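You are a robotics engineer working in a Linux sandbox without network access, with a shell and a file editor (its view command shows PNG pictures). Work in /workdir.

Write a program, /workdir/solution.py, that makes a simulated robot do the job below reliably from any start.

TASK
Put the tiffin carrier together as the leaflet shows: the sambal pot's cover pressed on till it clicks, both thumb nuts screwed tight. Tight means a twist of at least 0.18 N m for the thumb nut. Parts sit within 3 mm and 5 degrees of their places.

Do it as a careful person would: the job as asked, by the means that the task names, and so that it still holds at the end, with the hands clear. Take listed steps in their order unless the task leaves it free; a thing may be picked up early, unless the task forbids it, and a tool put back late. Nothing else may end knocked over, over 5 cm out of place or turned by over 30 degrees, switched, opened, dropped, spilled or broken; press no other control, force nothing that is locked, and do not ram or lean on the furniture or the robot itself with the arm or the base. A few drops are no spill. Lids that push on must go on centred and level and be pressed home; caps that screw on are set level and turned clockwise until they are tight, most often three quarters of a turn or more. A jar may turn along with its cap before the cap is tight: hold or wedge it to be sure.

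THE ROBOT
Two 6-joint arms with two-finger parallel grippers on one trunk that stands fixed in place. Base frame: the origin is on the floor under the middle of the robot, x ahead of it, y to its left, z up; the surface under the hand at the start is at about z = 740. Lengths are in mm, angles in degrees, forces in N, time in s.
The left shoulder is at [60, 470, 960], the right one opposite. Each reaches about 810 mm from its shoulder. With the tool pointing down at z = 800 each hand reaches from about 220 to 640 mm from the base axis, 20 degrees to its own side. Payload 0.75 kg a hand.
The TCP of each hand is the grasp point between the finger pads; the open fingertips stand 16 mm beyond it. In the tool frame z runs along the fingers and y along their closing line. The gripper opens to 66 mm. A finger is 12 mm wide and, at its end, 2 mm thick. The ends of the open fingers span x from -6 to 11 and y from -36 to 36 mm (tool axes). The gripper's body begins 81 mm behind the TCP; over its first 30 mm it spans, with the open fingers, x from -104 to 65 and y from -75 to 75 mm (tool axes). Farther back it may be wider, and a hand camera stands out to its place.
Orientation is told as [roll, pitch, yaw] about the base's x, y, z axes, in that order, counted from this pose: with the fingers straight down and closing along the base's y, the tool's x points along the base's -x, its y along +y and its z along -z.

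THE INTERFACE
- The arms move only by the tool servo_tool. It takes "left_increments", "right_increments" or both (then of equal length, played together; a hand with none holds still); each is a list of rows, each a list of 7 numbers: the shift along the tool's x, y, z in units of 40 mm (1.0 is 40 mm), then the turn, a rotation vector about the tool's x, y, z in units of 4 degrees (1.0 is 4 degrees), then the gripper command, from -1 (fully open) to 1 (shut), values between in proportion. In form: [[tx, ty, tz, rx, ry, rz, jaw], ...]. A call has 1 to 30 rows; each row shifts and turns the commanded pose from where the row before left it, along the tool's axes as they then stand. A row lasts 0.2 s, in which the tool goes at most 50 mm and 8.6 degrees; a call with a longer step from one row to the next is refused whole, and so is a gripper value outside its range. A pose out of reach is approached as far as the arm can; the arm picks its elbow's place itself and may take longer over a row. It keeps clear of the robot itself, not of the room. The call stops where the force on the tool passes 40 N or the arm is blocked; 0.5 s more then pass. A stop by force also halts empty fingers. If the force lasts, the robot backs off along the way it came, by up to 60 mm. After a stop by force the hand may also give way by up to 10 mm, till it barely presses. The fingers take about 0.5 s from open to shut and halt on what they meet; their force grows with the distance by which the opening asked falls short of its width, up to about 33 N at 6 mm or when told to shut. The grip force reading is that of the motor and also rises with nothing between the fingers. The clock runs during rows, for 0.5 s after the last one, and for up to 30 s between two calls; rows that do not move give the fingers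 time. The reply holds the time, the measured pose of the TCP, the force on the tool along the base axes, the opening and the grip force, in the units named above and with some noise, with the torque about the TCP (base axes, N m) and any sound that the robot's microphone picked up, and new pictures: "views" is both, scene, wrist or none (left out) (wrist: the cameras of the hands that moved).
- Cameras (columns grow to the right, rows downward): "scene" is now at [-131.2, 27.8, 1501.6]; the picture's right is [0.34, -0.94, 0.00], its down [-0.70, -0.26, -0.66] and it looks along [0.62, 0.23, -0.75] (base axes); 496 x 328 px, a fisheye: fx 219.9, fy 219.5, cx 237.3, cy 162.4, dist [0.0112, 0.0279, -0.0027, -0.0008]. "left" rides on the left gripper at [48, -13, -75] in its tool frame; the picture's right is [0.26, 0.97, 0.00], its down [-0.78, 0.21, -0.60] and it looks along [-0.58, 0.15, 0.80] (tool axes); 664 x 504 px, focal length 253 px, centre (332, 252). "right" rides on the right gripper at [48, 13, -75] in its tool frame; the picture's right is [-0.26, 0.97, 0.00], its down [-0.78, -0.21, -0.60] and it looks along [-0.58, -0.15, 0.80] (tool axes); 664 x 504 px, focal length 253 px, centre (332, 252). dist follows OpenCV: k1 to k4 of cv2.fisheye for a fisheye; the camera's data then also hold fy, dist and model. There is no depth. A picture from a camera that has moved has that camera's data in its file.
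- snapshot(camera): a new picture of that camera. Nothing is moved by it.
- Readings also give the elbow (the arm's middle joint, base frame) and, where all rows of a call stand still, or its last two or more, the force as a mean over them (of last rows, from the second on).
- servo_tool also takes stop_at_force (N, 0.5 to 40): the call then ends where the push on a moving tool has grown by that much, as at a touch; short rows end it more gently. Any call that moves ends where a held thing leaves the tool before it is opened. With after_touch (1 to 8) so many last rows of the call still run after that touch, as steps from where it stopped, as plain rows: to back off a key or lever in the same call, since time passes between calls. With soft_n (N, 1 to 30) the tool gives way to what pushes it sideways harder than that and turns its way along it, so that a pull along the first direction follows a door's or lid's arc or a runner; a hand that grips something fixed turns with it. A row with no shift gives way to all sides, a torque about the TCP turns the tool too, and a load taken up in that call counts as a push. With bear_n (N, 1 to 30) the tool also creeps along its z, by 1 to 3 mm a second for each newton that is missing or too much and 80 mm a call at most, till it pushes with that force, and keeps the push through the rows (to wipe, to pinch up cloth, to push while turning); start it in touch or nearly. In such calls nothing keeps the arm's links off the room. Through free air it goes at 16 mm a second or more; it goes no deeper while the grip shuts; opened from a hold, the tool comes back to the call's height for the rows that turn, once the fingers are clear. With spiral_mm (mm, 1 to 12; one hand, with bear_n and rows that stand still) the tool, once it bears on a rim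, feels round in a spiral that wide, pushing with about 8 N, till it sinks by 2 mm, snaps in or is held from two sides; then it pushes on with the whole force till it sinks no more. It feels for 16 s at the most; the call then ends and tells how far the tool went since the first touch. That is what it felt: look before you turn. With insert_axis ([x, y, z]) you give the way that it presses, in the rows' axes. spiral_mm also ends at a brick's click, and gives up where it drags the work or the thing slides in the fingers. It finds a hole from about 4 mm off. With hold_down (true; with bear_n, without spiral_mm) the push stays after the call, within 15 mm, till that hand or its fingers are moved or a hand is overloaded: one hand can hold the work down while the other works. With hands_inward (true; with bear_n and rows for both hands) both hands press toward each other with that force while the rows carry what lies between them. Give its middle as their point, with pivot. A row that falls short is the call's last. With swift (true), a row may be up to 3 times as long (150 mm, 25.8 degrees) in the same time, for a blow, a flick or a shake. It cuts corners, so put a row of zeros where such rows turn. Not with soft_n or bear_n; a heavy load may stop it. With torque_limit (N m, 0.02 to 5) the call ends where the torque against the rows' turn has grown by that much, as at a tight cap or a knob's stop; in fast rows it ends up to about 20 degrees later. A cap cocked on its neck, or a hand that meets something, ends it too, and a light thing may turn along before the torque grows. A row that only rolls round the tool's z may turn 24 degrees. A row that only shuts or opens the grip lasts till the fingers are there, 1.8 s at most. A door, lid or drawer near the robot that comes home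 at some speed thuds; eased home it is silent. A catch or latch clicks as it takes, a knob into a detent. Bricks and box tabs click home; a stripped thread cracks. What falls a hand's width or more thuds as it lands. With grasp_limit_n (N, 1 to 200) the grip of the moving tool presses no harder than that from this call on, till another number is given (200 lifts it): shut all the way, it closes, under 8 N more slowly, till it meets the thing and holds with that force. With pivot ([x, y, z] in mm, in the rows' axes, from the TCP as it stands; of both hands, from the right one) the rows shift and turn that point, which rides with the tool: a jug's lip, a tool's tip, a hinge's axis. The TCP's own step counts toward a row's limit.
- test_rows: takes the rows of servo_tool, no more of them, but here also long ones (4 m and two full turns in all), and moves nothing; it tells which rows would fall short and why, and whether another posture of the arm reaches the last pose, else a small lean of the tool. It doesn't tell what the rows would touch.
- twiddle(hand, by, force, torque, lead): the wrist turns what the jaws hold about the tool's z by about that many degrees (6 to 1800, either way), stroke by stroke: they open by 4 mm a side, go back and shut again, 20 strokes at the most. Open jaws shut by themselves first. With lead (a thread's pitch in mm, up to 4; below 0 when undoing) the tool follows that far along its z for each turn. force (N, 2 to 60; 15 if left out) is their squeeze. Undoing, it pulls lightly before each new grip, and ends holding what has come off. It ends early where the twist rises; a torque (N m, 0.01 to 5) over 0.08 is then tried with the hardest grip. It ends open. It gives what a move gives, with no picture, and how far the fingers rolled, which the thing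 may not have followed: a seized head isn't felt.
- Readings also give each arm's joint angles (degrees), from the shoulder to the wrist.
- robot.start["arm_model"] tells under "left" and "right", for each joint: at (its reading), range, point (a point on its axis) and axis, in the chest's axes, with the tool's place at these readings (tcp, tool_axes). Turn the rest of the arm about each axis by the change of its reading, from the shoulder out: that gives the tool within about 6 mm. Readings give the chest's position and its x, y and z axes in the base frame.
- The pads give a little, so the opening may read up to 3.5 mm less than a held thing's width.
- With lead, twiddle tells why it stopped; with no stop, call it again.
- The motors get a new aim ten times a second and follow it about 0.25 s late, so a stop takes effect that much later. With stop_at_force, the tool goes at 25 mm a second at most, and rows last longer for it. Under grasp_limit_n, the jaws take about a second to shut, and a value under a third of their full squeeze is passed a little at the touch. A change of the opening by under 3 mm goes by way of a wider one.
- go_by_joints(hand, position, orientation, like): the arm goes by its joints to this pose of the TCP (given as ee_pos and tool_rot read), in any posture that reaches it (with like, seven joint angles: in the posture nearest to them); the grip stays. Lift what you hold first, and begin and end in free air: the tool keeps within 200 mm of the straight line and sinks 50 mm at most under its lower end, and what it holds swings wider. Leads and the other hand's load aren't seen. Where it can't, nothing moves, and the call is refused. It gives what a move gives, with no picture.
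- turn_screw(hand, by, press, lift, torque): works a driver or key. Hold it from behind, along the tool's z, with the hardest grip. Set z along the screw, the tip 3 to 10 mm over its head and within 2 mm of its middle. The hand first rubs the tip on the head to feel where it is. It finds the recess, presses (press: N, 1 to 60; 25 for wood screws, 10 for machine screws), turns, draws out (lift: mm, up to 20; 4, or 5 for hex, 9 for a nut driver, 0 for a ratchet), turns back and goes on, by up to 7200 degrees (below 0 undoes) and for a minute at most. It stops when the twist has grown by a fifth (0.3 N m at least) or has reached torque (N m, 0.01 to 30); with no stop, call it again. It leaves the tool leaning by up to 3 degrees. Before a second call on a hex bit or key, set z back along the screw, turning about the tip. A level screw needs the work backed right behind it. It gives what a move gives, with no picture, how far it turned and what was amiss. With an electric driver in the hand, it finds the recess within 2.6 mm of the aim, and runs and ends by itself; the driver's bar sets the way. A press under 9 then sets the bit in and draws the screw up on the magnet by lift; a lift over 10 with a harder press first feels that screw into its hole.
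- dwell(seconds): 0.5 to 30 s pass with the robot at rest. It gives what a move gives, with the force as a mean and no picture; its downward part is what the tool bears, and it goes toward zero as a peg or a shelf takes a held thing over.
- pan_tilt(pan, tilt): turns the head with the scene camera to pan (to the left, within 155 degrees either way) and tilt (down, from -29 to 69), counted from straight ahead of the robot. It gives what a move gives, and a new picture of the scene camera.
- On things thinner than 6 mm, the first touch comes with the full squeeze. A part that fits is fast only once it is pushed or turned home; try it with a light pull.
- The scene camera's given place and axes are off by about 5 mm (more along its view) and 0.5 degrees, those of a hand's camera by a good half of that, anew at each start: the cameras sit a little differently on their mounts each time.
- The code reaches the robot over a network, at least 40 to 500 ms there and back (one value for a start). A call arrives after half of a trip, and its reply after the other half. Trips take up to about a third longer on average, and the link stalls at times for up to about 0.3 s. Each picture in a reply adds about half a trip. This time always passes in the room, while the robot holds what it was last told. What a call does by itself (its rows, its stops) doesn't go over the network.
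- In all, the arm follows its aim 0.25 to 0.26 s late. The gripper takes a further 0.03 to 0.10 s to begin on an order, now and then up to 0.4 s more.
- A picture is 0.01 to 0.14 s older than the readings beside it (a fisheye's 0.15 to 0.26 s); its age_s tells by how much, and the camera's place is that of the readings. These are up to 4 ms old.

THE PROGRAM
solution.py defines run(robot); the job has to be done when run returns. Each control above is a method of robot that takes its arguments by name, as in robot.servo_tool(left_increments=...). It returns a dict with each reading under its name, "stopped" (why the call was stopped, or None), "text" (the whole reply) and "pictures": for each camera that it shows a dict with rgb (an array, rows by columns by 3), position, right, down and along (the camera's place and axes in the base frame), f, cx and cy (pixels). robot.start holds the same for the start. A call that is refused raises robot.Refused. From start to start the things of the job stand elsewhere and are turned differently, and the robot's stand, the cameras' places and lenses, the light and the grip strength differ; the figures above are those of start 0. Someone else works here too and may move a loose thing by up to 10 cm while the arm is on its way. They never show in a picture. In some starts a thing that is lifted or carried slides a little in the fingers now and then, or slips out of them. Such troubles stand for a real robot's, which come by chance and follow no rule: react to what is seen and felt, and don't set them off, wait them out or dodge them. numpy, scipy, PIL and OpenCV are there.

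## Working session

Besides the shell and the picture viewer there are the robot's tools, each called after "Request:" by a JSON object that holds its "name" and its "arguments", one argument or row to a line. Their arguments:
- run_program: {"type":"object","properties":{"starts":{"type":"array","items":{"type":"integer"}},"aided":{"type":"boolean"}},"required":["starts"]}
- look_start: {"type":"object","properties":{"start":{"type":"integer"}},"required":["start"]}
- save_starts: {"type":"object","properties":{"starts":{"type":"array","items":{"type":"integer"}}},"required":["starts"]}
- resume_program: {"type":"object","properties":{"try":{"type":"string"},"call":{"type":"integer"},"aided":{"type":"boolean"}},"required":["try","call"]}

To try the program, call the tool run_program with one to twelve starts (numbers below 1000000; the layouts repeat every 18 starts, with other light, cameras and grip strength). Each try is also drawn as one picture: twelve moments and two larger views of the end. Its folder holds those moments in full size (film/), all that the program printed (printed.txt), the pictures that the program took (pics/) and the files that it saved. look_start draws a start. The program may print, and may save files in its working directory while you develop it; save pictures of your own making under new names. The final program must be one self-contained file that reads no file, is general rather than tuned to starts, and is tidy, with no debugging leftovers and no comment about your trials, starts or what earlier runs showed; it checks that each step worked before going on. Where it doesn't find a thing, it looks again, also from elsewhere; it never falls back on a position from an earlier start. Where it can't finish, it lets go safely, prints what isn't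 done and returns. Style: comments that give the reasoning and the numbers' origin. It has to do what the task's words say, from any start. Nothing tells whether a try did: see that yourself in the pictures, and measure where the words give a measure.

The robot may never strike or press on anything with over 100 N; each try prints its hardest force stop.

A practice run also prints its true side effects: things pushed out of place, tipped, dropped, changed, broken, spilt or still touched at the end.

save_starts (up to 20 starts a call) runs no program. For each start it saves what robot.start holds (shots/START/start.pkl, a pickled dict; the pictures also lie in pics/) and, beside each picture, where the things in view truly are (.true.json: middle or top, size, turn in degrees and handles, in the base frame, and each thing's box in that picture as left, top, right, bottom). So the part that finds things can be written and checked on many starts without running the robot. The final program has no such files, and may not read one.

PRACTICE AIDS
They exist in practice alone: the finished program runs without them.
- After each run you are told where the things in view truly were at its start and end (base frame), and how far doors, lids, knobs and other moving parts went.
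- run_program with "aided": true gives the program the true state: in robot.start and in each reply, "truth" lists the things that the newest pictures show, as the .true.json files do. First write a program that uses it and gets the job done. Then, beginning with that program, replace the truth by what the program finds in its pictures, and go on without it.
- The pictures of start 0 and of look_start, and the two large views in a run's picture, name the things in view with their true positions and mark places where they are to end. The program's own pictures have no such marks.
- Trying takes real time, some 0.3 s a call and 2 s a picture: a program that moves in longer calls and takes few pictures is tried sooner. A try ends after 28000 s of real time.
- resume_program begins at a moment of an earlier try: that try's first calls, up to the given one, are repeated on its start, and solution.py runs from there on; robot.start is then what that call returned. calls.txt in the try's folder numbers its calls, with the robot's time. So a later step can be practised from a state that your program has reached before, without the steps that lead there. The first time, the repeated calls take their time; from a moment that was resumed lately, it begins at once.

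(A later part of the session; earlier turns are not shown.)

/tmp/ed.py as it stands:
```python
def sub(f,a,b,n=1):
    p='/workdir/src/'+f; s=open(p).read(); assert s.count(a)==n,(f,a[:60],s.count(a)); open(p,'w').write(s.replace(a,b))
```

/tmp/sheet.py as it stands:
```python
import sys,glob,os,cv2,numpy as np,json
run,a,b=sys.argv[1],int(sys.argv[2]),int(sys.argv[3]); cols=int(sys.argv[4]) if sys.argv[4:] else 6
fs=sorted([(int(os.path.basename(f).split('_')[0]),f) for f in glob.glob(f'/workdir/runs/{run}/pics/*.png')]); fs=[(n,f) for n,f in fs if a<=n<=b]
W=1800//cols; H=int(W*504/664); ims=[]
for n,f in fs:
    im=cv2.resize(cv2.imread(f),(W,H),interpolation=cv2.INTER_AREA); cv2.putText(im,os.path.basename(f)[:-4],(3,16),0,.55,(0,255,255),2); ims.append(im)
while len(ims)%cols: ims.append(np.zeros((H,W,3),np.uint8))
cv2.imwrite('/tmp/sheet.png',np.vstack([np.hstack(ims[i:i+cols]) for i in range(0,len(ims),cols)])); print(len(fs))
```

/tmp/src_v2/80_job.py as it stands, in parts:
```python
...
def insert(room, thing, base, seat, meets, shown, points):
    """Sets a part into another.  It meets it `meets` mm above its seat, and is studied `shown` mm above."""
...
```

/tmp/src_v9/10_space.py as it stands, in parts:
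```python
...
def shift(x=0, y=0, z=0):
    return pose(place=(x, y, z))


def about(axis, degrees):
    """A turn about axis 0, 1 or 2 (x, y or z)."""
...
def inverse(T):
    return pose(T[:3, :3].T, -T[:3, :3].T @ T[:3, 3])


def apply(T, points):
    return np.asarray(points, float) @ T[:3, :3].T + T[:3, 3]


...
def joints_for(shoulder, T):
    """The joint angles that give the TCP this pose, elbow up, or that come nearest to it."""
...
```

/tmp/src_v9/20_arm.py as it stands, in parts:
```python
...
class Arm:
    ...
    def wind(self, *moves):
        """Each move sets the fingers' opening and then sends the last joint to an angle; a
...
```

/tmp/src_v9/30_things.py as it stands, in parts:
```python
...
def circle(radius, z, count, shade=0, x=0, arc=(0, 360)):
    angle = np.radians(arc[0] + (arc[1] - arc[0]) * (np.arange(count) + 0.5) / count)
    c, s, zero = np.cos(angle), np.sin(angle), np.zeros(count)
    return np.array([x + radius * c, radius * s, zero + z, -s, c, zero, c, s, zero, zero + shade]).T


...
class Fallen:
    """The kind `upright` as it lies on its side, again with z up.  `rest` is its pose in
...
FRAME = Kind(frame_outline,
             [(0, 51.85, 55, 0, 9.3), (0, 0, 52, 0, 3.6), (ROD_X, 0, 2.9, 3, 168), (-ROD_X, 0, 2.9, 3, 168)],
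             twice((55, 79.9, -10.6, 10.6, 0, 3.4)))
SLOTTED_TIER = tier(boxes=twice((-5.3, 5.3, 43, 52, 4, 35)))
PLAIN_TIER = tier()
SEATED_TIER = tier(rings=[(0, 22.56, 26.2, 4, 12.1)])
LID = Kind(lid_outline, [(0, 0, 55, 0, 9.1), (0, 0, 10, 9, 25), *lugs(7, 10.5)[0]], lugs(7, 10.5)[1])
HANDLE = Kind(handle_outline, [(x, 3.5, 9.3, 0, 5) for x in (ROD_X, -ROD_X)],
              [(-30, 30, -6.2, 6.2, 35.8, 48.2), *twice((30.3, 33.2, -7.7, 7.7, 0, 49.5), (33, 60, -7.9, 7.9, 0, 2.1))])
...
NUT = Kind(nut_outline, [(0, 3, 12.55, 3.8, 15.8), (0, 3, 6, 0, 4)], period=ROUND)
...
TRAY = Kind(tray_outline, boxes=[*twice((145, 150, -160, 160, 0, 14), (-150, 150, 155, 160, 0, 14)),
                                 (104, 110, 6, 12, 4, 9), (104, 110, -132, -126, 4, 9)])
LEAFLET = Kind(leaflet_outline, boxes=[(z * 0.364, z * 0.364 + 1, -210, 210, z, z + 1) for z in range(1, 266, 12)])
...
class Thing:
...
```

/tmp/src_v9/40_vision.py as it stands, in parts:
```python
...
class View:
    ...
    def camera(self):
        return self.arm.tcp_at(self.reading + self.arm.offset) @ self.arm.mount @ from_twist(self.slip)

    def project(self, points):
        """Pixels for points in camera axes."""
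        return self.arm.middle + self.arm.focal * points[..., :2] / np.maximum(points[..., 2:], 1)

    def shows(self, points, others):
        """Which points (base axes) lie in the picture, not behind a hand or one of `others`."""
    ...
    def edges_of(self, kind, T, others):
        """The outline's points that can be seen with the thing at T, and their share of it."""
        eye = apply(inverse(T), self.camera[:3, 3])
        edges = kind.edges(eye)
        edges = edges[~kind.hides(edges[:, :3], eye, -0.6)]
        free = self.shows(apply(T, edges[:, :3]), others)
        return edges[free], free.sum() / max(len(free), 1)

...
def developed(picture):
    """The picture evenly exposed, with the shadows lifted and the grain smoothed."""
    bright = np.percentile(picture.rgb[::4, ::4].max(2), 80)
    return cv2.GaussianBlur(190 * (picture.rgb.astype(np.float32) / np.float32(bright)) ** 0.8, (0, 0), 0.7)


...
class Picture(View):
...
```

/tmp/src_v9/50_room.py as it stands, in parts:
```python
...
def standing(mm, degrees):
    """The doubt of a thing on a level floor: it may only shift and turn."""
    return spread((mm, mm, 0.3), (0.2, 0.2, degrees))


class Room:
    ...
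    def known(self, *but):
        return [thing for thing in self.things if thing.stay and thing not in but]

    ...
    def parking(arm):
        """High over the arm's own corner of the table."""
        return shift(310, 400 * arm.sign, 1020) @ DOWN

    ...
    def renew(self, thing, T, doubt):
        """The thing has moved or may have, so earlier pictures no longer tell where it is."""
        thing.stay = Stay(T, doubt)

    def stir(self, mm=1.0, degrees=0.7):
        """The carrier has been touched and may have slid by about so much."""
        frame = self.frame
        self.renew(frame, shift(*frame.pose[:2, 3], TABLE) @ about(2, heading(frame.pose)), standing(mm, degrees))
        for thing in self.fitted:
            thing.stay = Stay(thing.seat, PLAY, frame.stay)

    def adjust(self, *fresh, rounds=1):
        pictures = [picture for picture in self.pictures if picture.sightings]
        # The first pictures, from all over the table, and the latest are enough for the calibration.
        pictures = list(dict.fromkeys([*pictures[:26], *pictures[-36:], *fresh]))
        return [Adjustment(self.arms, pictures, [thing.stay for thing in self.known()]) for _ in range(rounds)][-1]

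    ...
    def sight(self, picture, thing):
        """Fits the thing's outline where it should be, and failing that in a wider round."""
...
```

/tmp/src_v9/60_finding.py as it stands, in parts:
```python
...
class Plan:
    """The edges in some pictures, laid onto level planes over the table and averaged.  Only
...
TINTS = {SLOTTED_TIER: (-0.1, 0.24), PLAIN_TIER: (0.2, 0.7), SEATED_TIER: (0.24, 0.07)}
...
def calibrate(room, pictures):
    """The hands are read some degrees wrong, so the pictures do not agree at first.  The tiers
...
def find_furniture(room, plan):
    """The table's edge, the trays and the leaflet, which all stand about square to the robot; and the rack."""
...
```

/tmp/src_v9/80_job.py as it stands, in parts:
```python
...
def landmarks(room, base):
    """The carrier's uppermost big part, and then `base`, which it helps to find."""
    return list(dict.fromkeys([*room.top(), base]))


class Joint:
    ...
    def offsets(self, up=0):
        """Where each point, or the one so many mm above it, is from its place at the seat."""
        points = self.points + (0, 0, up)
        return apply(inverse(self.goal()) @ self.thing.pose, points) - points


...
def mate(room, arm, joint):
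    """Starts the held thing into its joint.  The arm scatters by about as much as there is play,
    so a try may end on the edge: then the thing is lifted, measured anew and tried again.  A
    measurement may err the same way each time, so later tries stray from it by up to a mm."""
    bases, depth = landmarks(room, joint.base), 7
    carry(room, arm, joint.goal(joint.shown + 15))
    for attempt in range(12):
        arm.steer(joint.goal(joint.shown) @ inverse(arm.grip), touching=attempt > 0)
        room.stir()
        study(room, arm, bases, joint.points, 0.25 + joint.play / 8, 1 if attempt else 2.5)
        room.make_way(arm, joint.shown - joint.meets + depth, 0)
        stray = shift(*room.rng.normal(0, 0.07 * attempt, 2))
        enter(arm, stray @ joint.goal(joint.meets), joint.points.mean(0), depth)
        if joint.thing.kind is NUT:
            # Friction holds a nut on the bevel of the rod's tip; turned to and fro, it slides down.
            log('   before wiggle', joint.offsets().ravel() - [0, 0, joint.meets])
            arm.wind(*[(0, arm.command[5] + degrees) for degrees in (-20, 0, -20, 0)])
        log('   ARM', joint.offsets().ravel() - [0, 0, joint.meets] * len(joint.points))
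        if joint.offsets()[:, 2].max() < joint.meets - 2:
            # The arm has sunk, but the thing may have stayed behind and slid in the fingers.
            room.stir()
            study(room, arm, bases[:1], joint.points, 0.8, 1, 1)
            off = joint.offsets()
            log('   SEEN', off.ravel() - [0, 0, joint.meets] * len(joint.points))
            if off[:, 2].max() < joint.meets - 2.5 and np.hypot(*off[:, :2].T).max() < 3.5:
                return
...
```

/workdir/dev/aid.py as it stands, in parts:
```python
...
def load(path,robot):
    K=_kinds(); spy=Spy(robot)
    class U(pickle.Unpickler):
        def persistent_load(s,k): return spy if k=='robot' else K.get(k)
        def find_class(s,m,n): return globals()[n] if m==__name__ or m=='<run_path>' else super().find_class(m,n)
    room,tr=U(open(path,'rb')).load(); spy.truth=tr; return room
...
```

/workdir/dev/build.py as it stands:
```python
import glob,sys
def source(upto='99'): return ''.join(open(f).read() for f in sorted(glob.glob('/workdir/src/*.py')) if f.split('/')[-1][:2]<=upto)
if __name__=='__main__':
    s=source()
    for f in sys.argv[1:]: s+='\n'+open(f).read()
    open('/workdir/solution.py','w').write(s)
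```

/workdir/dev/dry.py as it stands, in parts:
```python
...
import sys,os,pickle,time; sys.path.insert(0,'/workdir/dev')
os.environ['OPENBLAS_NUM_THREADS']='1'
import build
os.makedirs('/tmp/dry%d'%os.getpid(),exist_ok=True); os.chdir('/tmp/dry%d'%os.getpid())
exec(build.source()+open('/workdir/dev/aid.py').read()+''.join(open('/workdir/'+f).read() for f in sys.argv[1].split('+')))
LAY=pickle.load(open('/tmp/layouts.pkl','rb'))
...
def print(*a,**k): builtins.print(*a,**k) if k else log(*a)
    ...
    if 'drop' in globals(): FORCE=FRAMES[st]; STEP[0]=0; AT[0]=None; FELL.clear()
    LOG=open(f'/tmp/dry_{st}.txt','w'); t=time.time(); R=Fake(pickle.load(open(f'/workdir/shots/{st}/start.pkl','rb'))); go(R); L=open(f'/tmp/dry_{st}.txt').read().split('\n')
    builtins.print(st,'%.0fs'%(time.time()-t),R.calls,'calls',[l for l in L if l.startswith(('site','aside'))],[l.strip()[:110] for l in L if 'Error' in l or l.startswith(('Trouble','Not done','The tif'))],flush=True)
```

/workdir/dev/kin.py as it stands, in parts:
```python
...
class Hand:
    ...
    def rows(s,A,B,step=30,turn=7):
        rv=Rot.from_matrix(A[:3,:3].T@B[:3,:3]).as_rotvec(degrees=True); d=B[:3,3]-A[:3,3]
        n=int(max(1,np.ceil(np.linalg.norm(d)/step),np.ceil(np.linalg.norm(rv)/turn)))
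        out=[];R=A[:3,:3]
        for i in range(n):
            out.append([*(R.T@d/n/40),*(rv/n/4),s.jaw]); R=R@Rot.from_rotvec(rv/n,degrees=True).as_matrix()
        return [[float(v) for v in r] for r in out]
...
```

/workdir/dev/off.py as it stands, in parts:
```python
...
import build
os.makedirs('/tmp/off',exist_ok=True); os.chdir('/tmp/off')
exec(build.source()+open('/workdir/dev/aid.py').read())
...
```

View /tmp/sheet1.png

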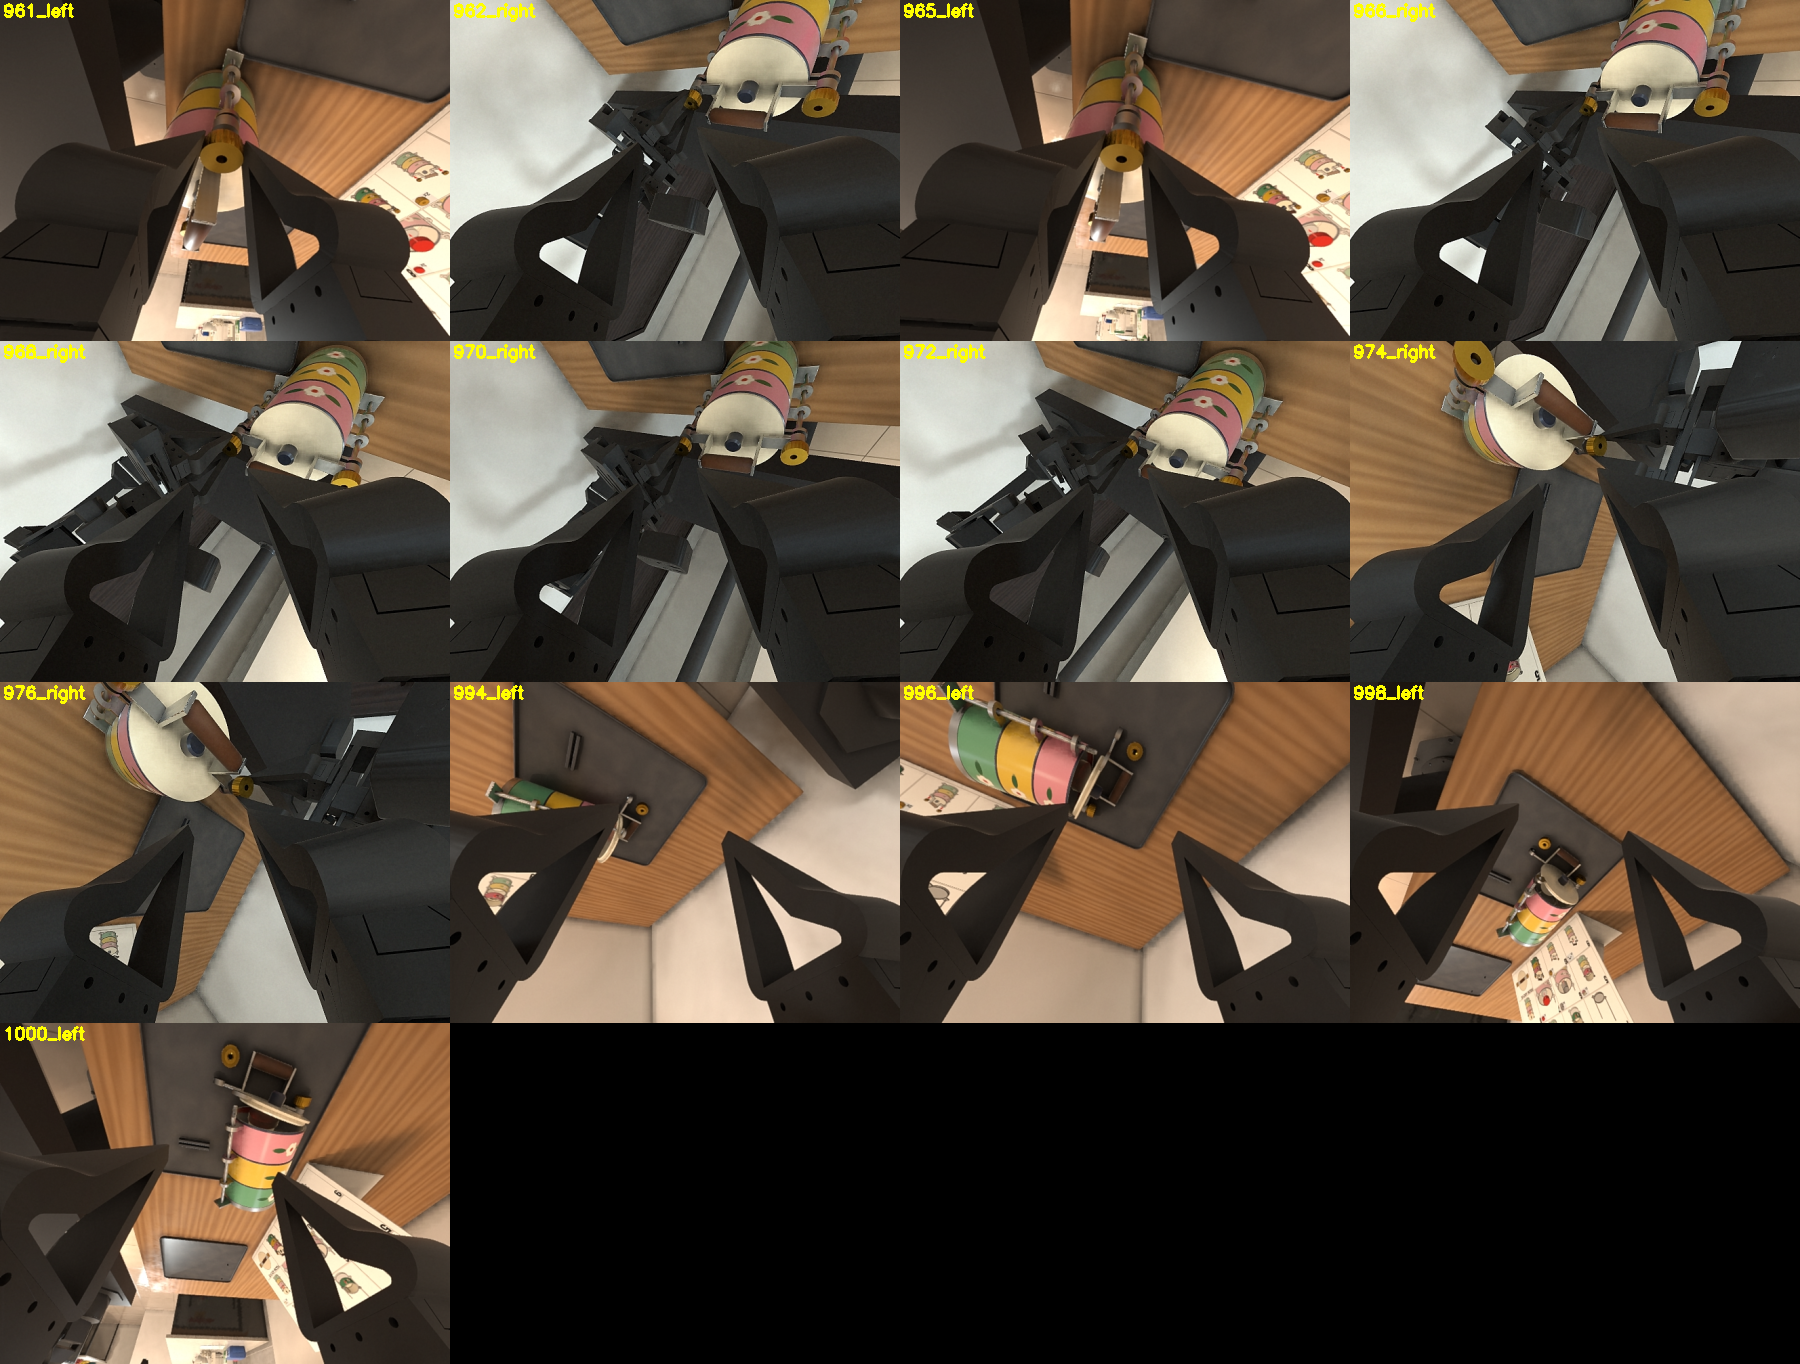

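View /tmp/sheet.png

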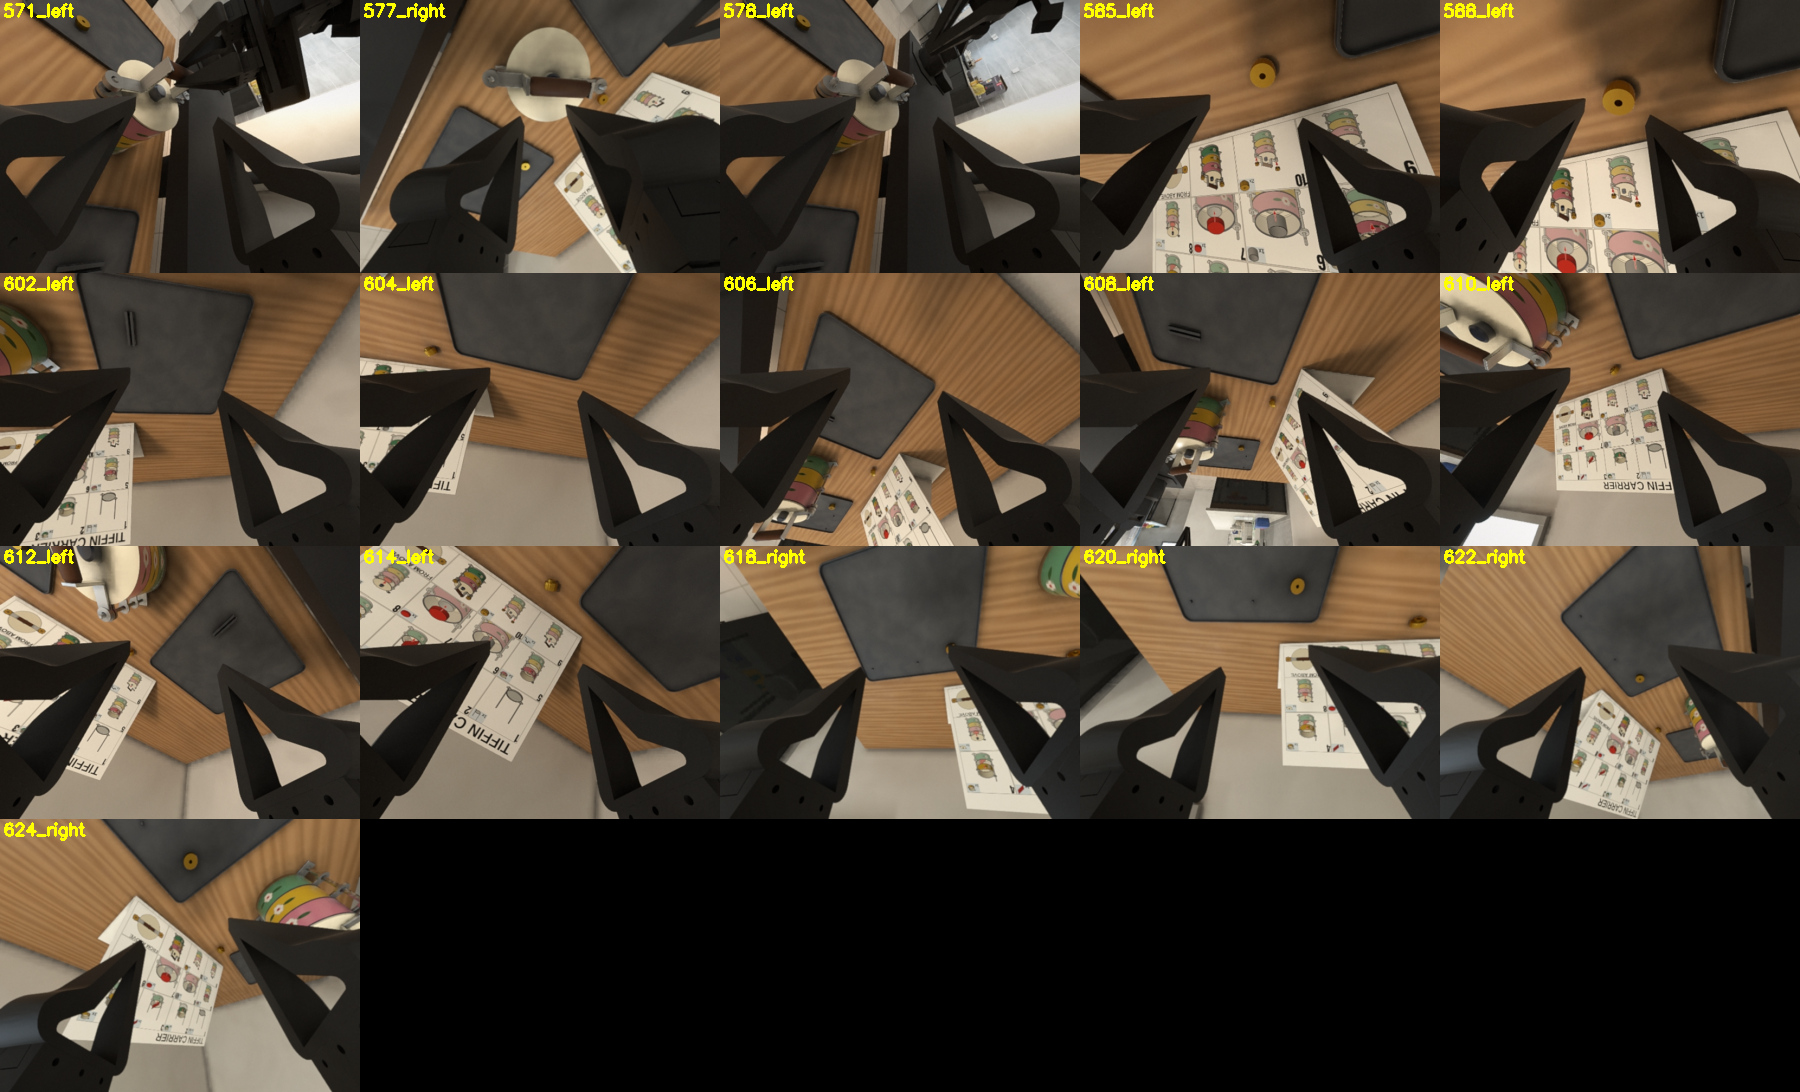

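```bash
cd /workdir; python3 - <<'EOF'
import sys; sys.path.insert(0,'/tmp')
from ed import sub
sub('80_job.py','''        if joint.thing.kind is NUT:
            # Friction holds a nut on the bevel of the rod's tip; turned to and fro, it slides down.
            log('   before wiggle', joint.offsets().ravel() - [0, 0, joint.meets])
            arm.wind(*[(0, arm.command[5] + degrees) for degrees in (-20, 0, -20, 0)])
''','')
sub('80_job.py','landmarks(room, joint.base), 7\n','landmarks(room, joint.base), min(joint.meets, 7)\n')
EOF
cat /tmp/drylib.py; cat /tmp/t12.py | head -40; python3 /tmp/sheet.py 026_start80 800 900 6
```

```text
import sys
ARGS=sys.argv[1:]; sys.argv=['','dev/main.py']
exec(open('/workdir/dev/dry.py').read().split('for st in map')[0])
import warnings; warnings.simplefilter('ignore')
say=builtins.print
def fresh(n,stage=0):
    """a room at layout n with the first `stage` parts fitted"""
    global st,LOG
    st=n; LOG=open(f'/tmp/dry_{n}.txt','w'); R=Spy(Fake(pickle.load(open(f'/workdir/shots/{n}/start.pkl','rb'))))
    room=Room(R,[]); withdraw(room); survey(room); th=lambda k:named(room,k)[0]
    room.things.append(Thing('rack',RACK)); room.renew(room.things[-1],level(th('divider').pose),standing(1,1))
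    frame=th('frame'); room.site,in_way,_=choose_site(room,frame)
    room.renew(frame,room.site,standing(1,1)); room.frame=frame
    for t in in_way:
        room.renew(t,next(free_places(room,t)),standing(1,1))
    for k,seat in [('green tiffin tier',shift(z=4)),('divider',shift(z=8.3)@about(2,90)),('yellow tiffin tier',shift(z=50)),('pink tiffin tier',shift(z=96)),('sambal pot',shift(z=101.5)),('cover',shift(z=124)),('lid',shift(z=141.5)),('handle',shift(z=153.5))][:stage]:
        t=th(k); t.seat=seat; room.fitted.append(t)
    room.stir(); return room
exec(open('/tmp/drylib.py').read())
for n in map(int,ARGS[0].split(',')):
    out=[]; rng=np.random.default_rng(n)
    for key,stage in (('handle',7),('handle',7),('divider',1),('divider',1)):
        room=fresh(n,stage); t=named(room,key)[0]; T0=t.pose.copy(); t.kind=FALLEN[t.kind]
        others=cKDTree(np.vstack([apply(T,k.points) for k,T in room.shapes(t)]))
        for k in range(300):
            T=T0@about(2,180*rng.integers(2)+rng.uniform(-25,25))@shift(rng.uniform(-8,8),-rng.uniform(25,35+k/5)); T[2,3]=room.floor_at(T[:3,3])
            P=apply(T,t.kind.points)
            if others.query(P)[0].min()>5 and len({room.floor_at(p) for p in P[::7]})==1: break
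        room.renew(t,T,standing(1,1))
        j=on_rods(t,room.frame,153.5,0) if key=='handle' else Joint(t,room.fitted[0],shift(z=4.3)@about(2,90),[(50,0,0),(-50,0,0)],31,55,.6)
        t0=time.time()
        try: arm,goal=fetch(room,t,j.goal(),j.shown+20,room.arms); j.turn_like(goal); carry(room,arm,j.goal(j.shown+15)); r='ok'
        except Trouble as e: r=str(e)[:36]
        out.append('%s%s:%s %.0fs'%(key[0],T[:2,3].round().astype(int).tolist(),r,time.time()-t0))
    say(n,*out,sep=' | ',flush=True)
27
```

View /tmp/sheet.png

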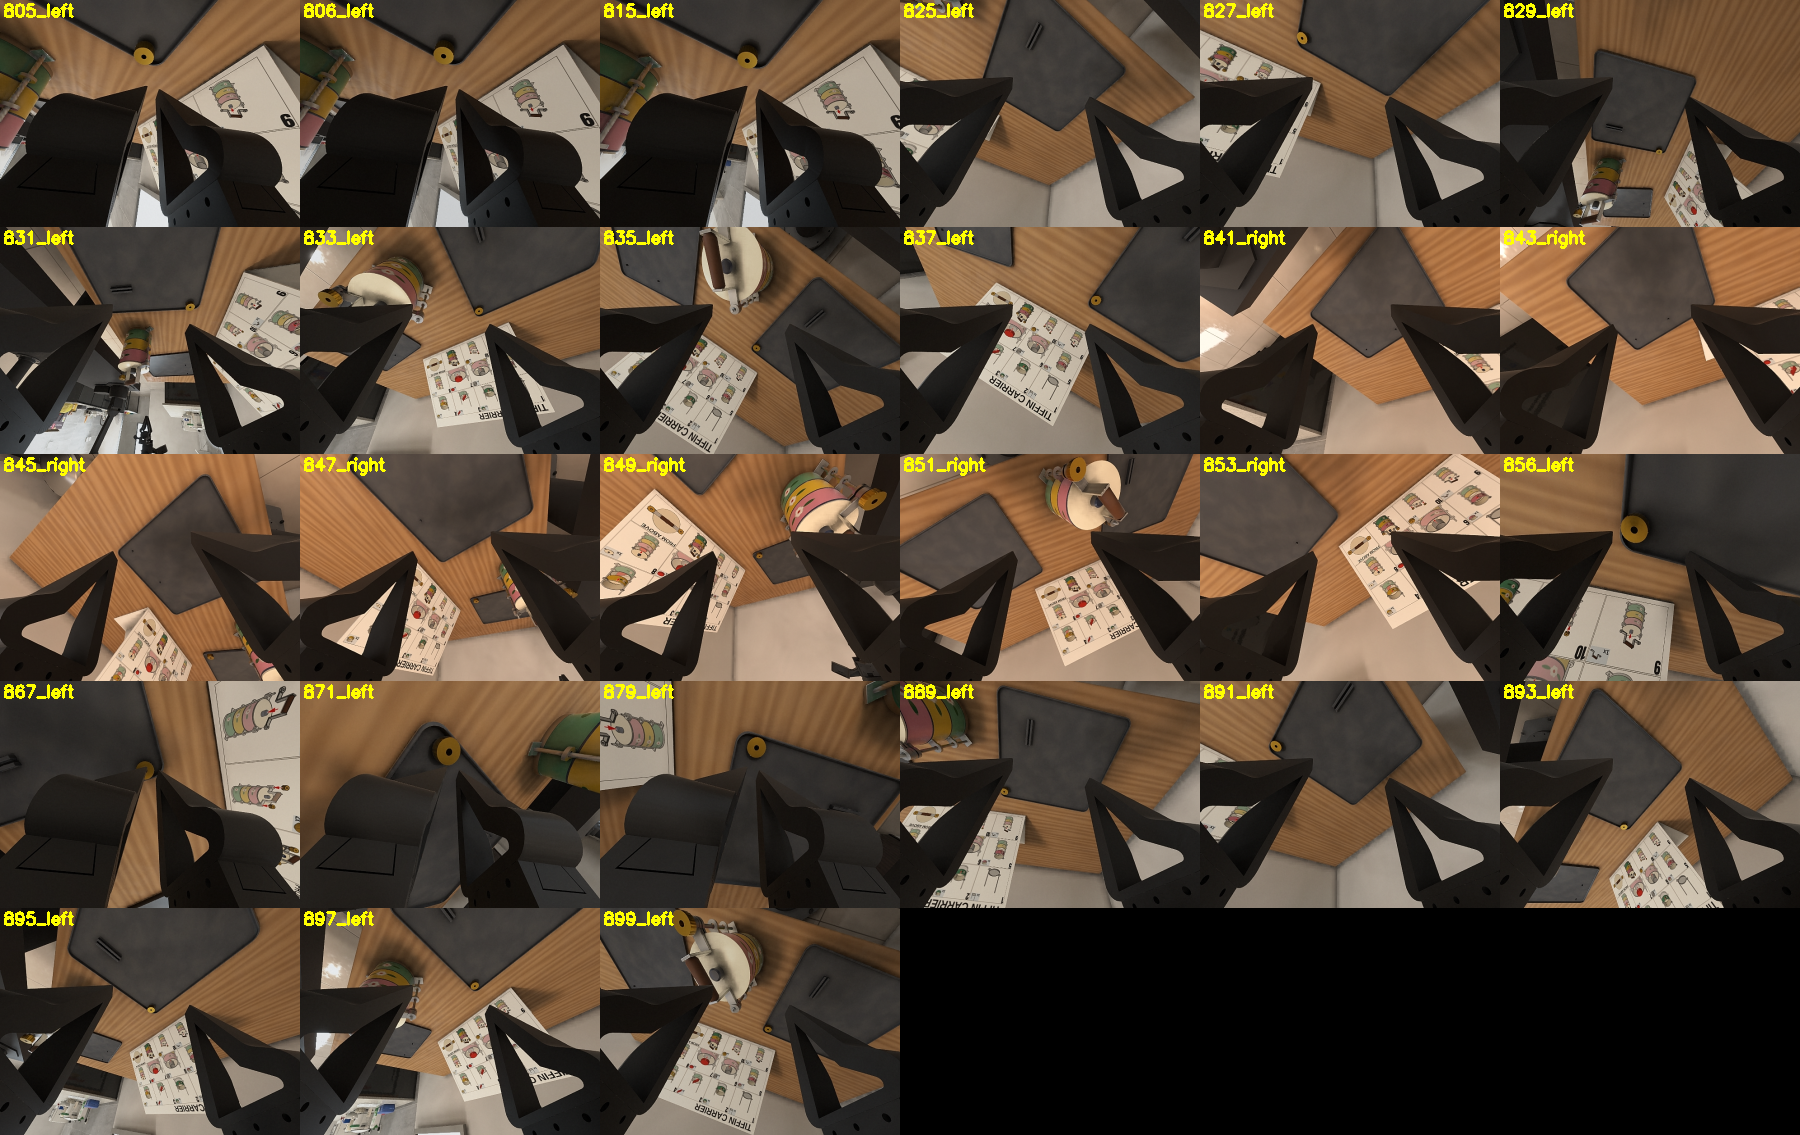

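Request:
{"name": "save_starts", "arguments": {
  "starts": [75,81]
}}

```text
shots/75: start.pkl, pics/000_scene.true.json, pics/000_right.true.json, pics/000_left.true.json
shots/81: start.pkl, pics/000_scene.true.json, pics/000_right.true.json, pics/000_left.true.json
```

```bash
cd /workdir; sed -n 1,50p dev/replay.py; ls runs/026_start81/pics | grep png | sort -n | head -32 | tr '\n' ' '; echo;  ls runs/026_start75/pics | grep png | sort -n | awk -F_ '$1>955 && $1<1180' | tr '\n' ' '
```

```text
"""replay of recorded sightings"""
exec(open('/workdir/dev/h.py').read())
import json
KINDS.update(tray=TRAY,leaflet=LEAFLET)
def records(run,want):
    f=open(f'/workdir/runs/{run}/sights.pkl','rb'); seen=set()
    st=int(run.split('start')[1])
    files=[p for p in sorted(glob.glob(f'/workdir/runs/{run}/pics/*.png'),key=lambda p:int(p.split('/')[-1].split('_')[0])) if not p.split('/')[-1].startswith('000')]
    start=pickle.load(open(f'/workdir/shots/{st%18}/start.pkl','rb'))
    for side in('left','right'):
        j=json.load(open(f'/workdir/runs/{run}/pics/000_{side}.json')); start['pictures'][side]['f']=j.get('f',j.get('fx')); start['pictures'][side]['rgb']=cv2.imread(f'/workdir/runs/{run}/pics/000_{side}.png'); start['pictures'][side].update(cx=j['cx'],cy=j['cy'])
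    while True:
        try: r=pickle.load(f)
        except Exception: return
        if not want(r) or (r['n'],r['name']) in seen or r['n']>=len(files): continue
        seen.add((r['n'],r['name']))
        R=FakeRobot(start); arms=[Arm(R,s) for s in('left','right')]
        for a,(o,m),w in zip(arms,r['cal'],r['widths']): a.offset,a.mount,a.width=o,m,w
        a=arms[r['side']=='right']; arms[r['side']!='right'].reading=r['screen']; assert r['side'] in files[r['n']]
        P=Picture(a,dict(start['pictures'][a.side],rgb=cv2.imread(files[r['n']])[...,::-1].copy()),arms); P.reading,P.slip=r['reading'],r['slip']
        others=[]
        for n,T in r['others']: t=Thing(n,KINDS[n]); t.stay=Stay(T,spread(1,1)); others.append(t)
        yield r,P,others
def zoom(P,kind,T,others,hits=None,size=300,pad=8):
    u=P.project(apply(inverse(P.camera)@T,kind.points)); lo=np.maximum(u.min(0).astype(int)-pad,0); hi=np.minimum(u.max(0).astype(int)+pad,P.arm.size)
    S=size/(hi-lo).max(); im=cv2.resize(np.clip(developed(P),0,255).astype(np.uint8)[lo[1]:hi[1],lo[0]:hi[0]],None,fx=S,fy=S,interpolation=cv2.INTER_CUBIC); raw=im.copy()
    e,_=P.edges_of(kind,T,others); u=P.project(apply(inverse(P.camera)@T,e[:,:3]))
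    for k,x in enumerate((u-lo+.5)*S-.5): cv2.circle(im,tuple(int(v) for v in np.round(x*16)),22,(0,255,255) if hits is None or len(hits)!=len(u) or hits[k] else (255,0,255),-1,cv2.LINE_AA,4)
    return np.vstack([raw[::-1,::-1],im[::-1,::-1]])
000_left.png 000_right.png 000_scene.png 013_left.png 015_left.png 018_left.png 020_left.png 022_left.png 025_left.png 027_left.png 032_right.png 034_right.png 037_right.png 040_right.png 042_right.png 045_right.png 047_right.png 052_left.png 054_left.png 058_left.png 060_left.png 068_left.png 075_right.png 079_right.png 084_right.png 088_right.png 097_right.png 106_right.png 112_right.png 117_right.png 124_right.png 130_right.png 
962_left.png 963_right.png 968_left.png 975_left.png 977_left.png 979_left.png 981_left.png 983_left.png 985_left.png 987_left.png 991_right.png 993_right.png 995_right.png 997_right.png 999_right.png 1001_right.png 1003_right.png 1007_left.png 1010_left.png 1012_left.png 1014_left.png 1016_left.png 1018_left.png 1020_left.png 1024_right.png 1026_right.png 1028_right.png 1030_right.png 1032_right.png 1034_right.png 1036_right.png 1040_left.png 1042_left.png 1044_left.png 1046_left.png 1048_left.png 1050_left.png 1052_left.png 1056_right.png 1058_right.png 1060_right.png 1062_right.png 1064_right.png 1066_right.png 1068_right.png 1072_left.png 1104_left.png 1106_left.png 1108_left.png 1110_left.png 1112_left.png 1114_left.png 1116_left.png 1120_right.png 1122_right.png 1124_right.png 1126_right.png 1128_right.png 1130_right.png 1132_right.png 1137_left.png 1139_left.png 1141_left.png 1143_left.png 1145_left.png 1147_left.png 1149_left.png 1153_right.png 1155_right.png 1157_right.png 1159_right.png 1161_right.png 1163_right.png 1165_right.png 1168_right.png 
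```

```bash
mkdir -p /tmp/off; cat > /tmp/offlib.py <<'EOF'
import sys,os,glob,json,pickle,time,builtins,warnings; sys.path.insert(0,'/workdir/dev'); os.environ['OPENBLAS_NUM_THREADS']='1'
import build; os.chdir('/tmp/off'); exec(build.source()+open('/workdir/dev/aid.py').read())
keep=record=lambda *a:None; truth=lambda *a:''; VERB=[0]
def log(*a):
    if VERB[0]: print(*a)
class R: pass
def files(st): return sorted([(int(os.path.basename(f).split('_')[0]),f) for f in glob.glob(f'/workdir/runs/026_start{st}/pics/*.png') if '/000_' not in f])
def pic(room,f):
    arm=room.arms['right' in os.path.basename(f)]; arm.other.reading=joints_for(arm.other.shoulder,room.parking(arm.other)); arm.width=66
    return Picture(arm,dict(json.load(open(f[:-4]+'.json')),rgb=cv2.imread(f)[...,::-1].copy()),room.arms)
def setup(st,frame_at,other_nut):
    r=R(); r.start=pickle.load(open(f'/workdir/shots/{st}/start.pkl','rb'))
    names=dict(green=SLOTTED_TIER,yellow=PLAIN_TIER,pink=SEATED_TIER,lid=LID,frame=FRAME,handle=HANDLE,nut=NUT,nut2=NUT)
    th={k:Thing(k,v) for k,v in names.items()}; room=Room(r,list(th.values())); F=files(st); cache=f'/tmp/off/cal{st}.pkl'
    if not os.path.exists(cache):
        P=[pic(room,f) for n,f in F[:14]]; room.pictures+=P; calibrate(room,P); find_furniture(room,Plan(P,3))
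        for n,f in F[14:24]:
            p=pic(room,f); room.pictures.append(p)
            for t in room.known():
                if t.kind in (*TINTS,LID): room.sight(p,t)
            room.adjust(rounds=3)
        find_furniture(room,Plan(P,3))
        pickle.dump(([(a.offset,a.mount) for a in room.arms],room.front,[(t.kind is TRAY,t.pose) for t in room.known() if t.kind in (TRAY,LEAFLET)]),open(cache,'wb'))
    cal,front,fur=pickle.load(open(cache,'rb')); th={k:Thing(k,v) for k,v in names.items()}; room=Room(r,list(th.values())); room.front=front
    for a,(o,m) in zip(room.arms,cal): a.offset,a.mount=o,m
    for tr,T in fur: room.things.append(Thing('f',TRAY if tr else LEAFLET)); room.renew(room.things[-1],T,standing(1,1))
    room.frame=th['frame']; room.renew(room.frame,shift(*frame_at[:2],740)@about(2,frame_at[2]),standing(1,1))
    for k,z in (('green',4),('yellow',50),('pink',96),('lid',141.5),('handle',153.5)): th[k].seat=shift(z=z); room.fitted.append(th[k])
    room.stir(); room.renew(th['nut2'],shift(*other_nut),standing(1,1)); return room,th,F
def surveys(F,after):
    F=[(n,f) for n,f in F if n>after]; out=[]; k=0
    s=''.join('R' if 'right' in os.path.basename(f) else 'L' for n,f in F)
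    for m in re.finditer('L{6,7}R{6,7}',s): out.append([f for n,f in F[m.start():m.end()]])
    return out
CASES={81:((330,-3,-146),(459,-213,744),600,(524,70,753)),75:((331,2,-142),(276,-40,899),970,(632,120,753))}
def zoom(P,kind,T,others=(),size=200,pad=10):
    u=P.project(apply(inverse(P.camera)@T,kind.points)); c=u.mean(0); h=np.ptp(u,axis=0).max()/2+pad; S=size/2/h
    im=cv2.warpAffine(np.clip(developed(P),0,255).astype(np.uint8),np.array([[S,0,size/2-S*c[0]],[0,S,size/2-S*c[1]]]),(size,size),flags=cv2.INTER_CUBIC); raw=im.copy()
    e,_=P.edges_of(kind,T,list(others))
    for x in (P.project(apply(inverse(P.camera)@T,e[:,:3]))-c)*S+size/2: cv2.circle(im,tuple(int(v) for v in np.round(x*16)),18,(0,255,255),-1,cv2.LINE_AA,4)
    return np.vstack([raw[::-1,::-1],im[::-1,::-1]])[...,::-1]
EOF
cat > /tmp/o1.py <<'EOF'
exec(open('/tmp/offlib.py').read())
st=int(sys.argv[1]); fa,on,after,at=CASES[st]; room,th,F=setup(st,fa,on); S=surveys(F,after); print(st,len(S),[a.offset for a in room.arms])
K=Fallen(NUT,nut_outline); rows=[]
for fs in S[:2]:
    P=[pic(room,f) for f in fs]; T=shift(at[0],at[1],740); V=sorted(P,key=lambda p:-p.shows(np.array([at],float),room.known())[0]/np.linalg.norm(p.camera[:3,3]-at))[:6]
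    rows.append(np.hstack([zoom(p,K,T,size=220)[:220] for p in V])); print([int(np.linalg.norm(p.camera[:3,3]-at)) for p in V])
cv2.imwrite(f'/tmp/off/z{st}.png',np.vstack(rows))
EOF
cd /tmp; (python3 o1.py 81 & python3 o1.py 75; wait); python3 -c "
import cv2,numpy as np; cv2.imwrite('/tmp/off/z.png',np.vstack([cv2.imread('/tmp/off/z%d.png'%s) for s in (81,75)]))"
```

```text
81 21 [array([-0.12, -0.14,  0.1 ,  1.05,  0.17, -1.69]), array([-0.08, -0.14, -0.07,  1.23, -0.91,  0.22])]
75 26 [array([ 0.63, -0.16,  0.53, -4.01, -1.79, -3.04]), array([-0.57, -0.21,  0.56,  0.12,  1.27, -0.95])]
Traceback (most recent call last):
  File "/tmp/o1.py", line 5, in <module>
    P=[pic(room,f) for f in fs]; T=shift(at[0],at[1],740); V=sorted(P,key=lambda p:-p.shows(np.array([at],float),room.known())[0]/np.linalg.norm(p.camera[:3,3]-at))[:6]
                                                             ~~~~~~^^^^^^^^^^^^^^^^^^^^^^^^^^^^^^^^^^^^^^^^^^^^^^^^^^^^^^^^^^^^^^^^^^^^^^^^^^^^^^^^^^^^^^^^^^^^^^^^^
  File "/tmp/o1.py", line 5, in <lambda>
    P=[pic(room,f) for f in fs]; T=shift(at[0],at[1],740); V=sorted(P,key=lambda p:-p.shows(np.array([at],float),room.known())[0]/np.linalg.norm(p.camera[:3,3]-at))[:6]
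                                                                                   ^^^^^^^^^^^^^^^^^^^^^^^^^^^^^^^^^^^^^^^^^^^^^^
TypeError: The numpy boolean negative, the `-` operator, is not supported, use the `~` operator or the logical_not function instead.
Traceback (most recent call last):
  File "/tmp/o1.py", line 5, in <module>
    P=[pic(room,f) for f in fs]; T=shift(at[0],at[1],740); V=sorted(P,key=lambda p:-p.shows(np.array([at],float),room.known())[0]/np.linalg.norm(p.camera[:3,3]-at))[:6]
                                                             ~~~~~~^^^^^^^^^^^^^^^^^^^^^^^^^^^^^^^^^^^^^^^^^^^^^^^^^^^^^^^^^^^^^^^^^^^^^^^^^^^^^^^^^^^^^^^^^^^^^^^^^
  File "/tmp/o1.py", line 5, in <lambda>
    P=[pic(room,f) for f in fs]; T=shift(at[0],at[1],740); V=sorted(P,key=lambda p:-p.shows(np.array([at],float),room.known())[0]/np.linalg.norm(p.camera[:3,3]-at))[:6]
                                                                                   ^^^^^^^^^^^^^^^^^^^^^^^^^^^^^^^^^^^^^^^^^^^^^^
TypeError: The numpy boolean negative, the `-` operator, is not supported, use the `~` operator or the logical_not function instead.
[ WARN:0@0.010] global loadsave.cpp:275 findDecoder imread_('/tmp/off/z81.png'): can't open/read file: check file path/integrity
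[ WARN:0@0.010] global loadsave.cpp:275 findDecoder imread_('/tmp/off/z75.png'): can't open/read file: check file path/integrity
Traceback (most recent call last):
  File "<string>", line 2, in <module>
    import cv2,numpy as np; cv2.imwrite('/tmp/off/z.png',np.vstack([cv2.imread('/tmp/off/z%d.png'%s) for s in (81,75)]))
                            ~~~~~~~~~~~^^^^^^^^^^^^^^^^^^^^^^^^^^^^^^^^^^^^^^^^^^^^^^^^^^^^^^^^^^^^^^^^^^^^^^^^^^^^^^^^^
cv2.error: OpenCV(4.12.0) :-1: error: (-5:Bad argument) in function 'imwrite'
> Overload resolution failed:
>  - img data type = object is not supported
>  - Expected Ptr<cv::UMat> for argument 'img'
```

View /tmp/off/z.png

```text
The path /tmp/off/z.png does not exist. Please provide a valid path.
```

```bash
cd /tmp; sed -i 's/key=lambda p:-p.shows/key=lambda p:-1.*p.shows/' o1.py; (python3 o1.py 81 & python3 o1.py 75; wait); python3 -c "
import cv2,numpy as np; cv2.imwrite('/tmp/off/z.png',np.vstack([cv2.imread('/tmp/off/z%d.png'%s) for s in (81,75)]))"
```

```text
75 26 [array([ 0.63, -0.16,  0.53, -4.01, -1.79, -3.04]), array([-0.57, -0.21,  0.56,  0.12,  1.27, -0.95])]
[405, 449, 483, 504, 536, 551]
[385, 387, 444, 454, 471, 483]
81 21 [array([-0.12, -0.14,  0.1 ,  1.05,  0.17, -1.69]), array([-0.08, -0.14, -0.07,  1.23, -0.91,  0.22])]
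[327, 385, 389, 408, 433, 448]
[343, 372, 404, 407, 419, 420]
```

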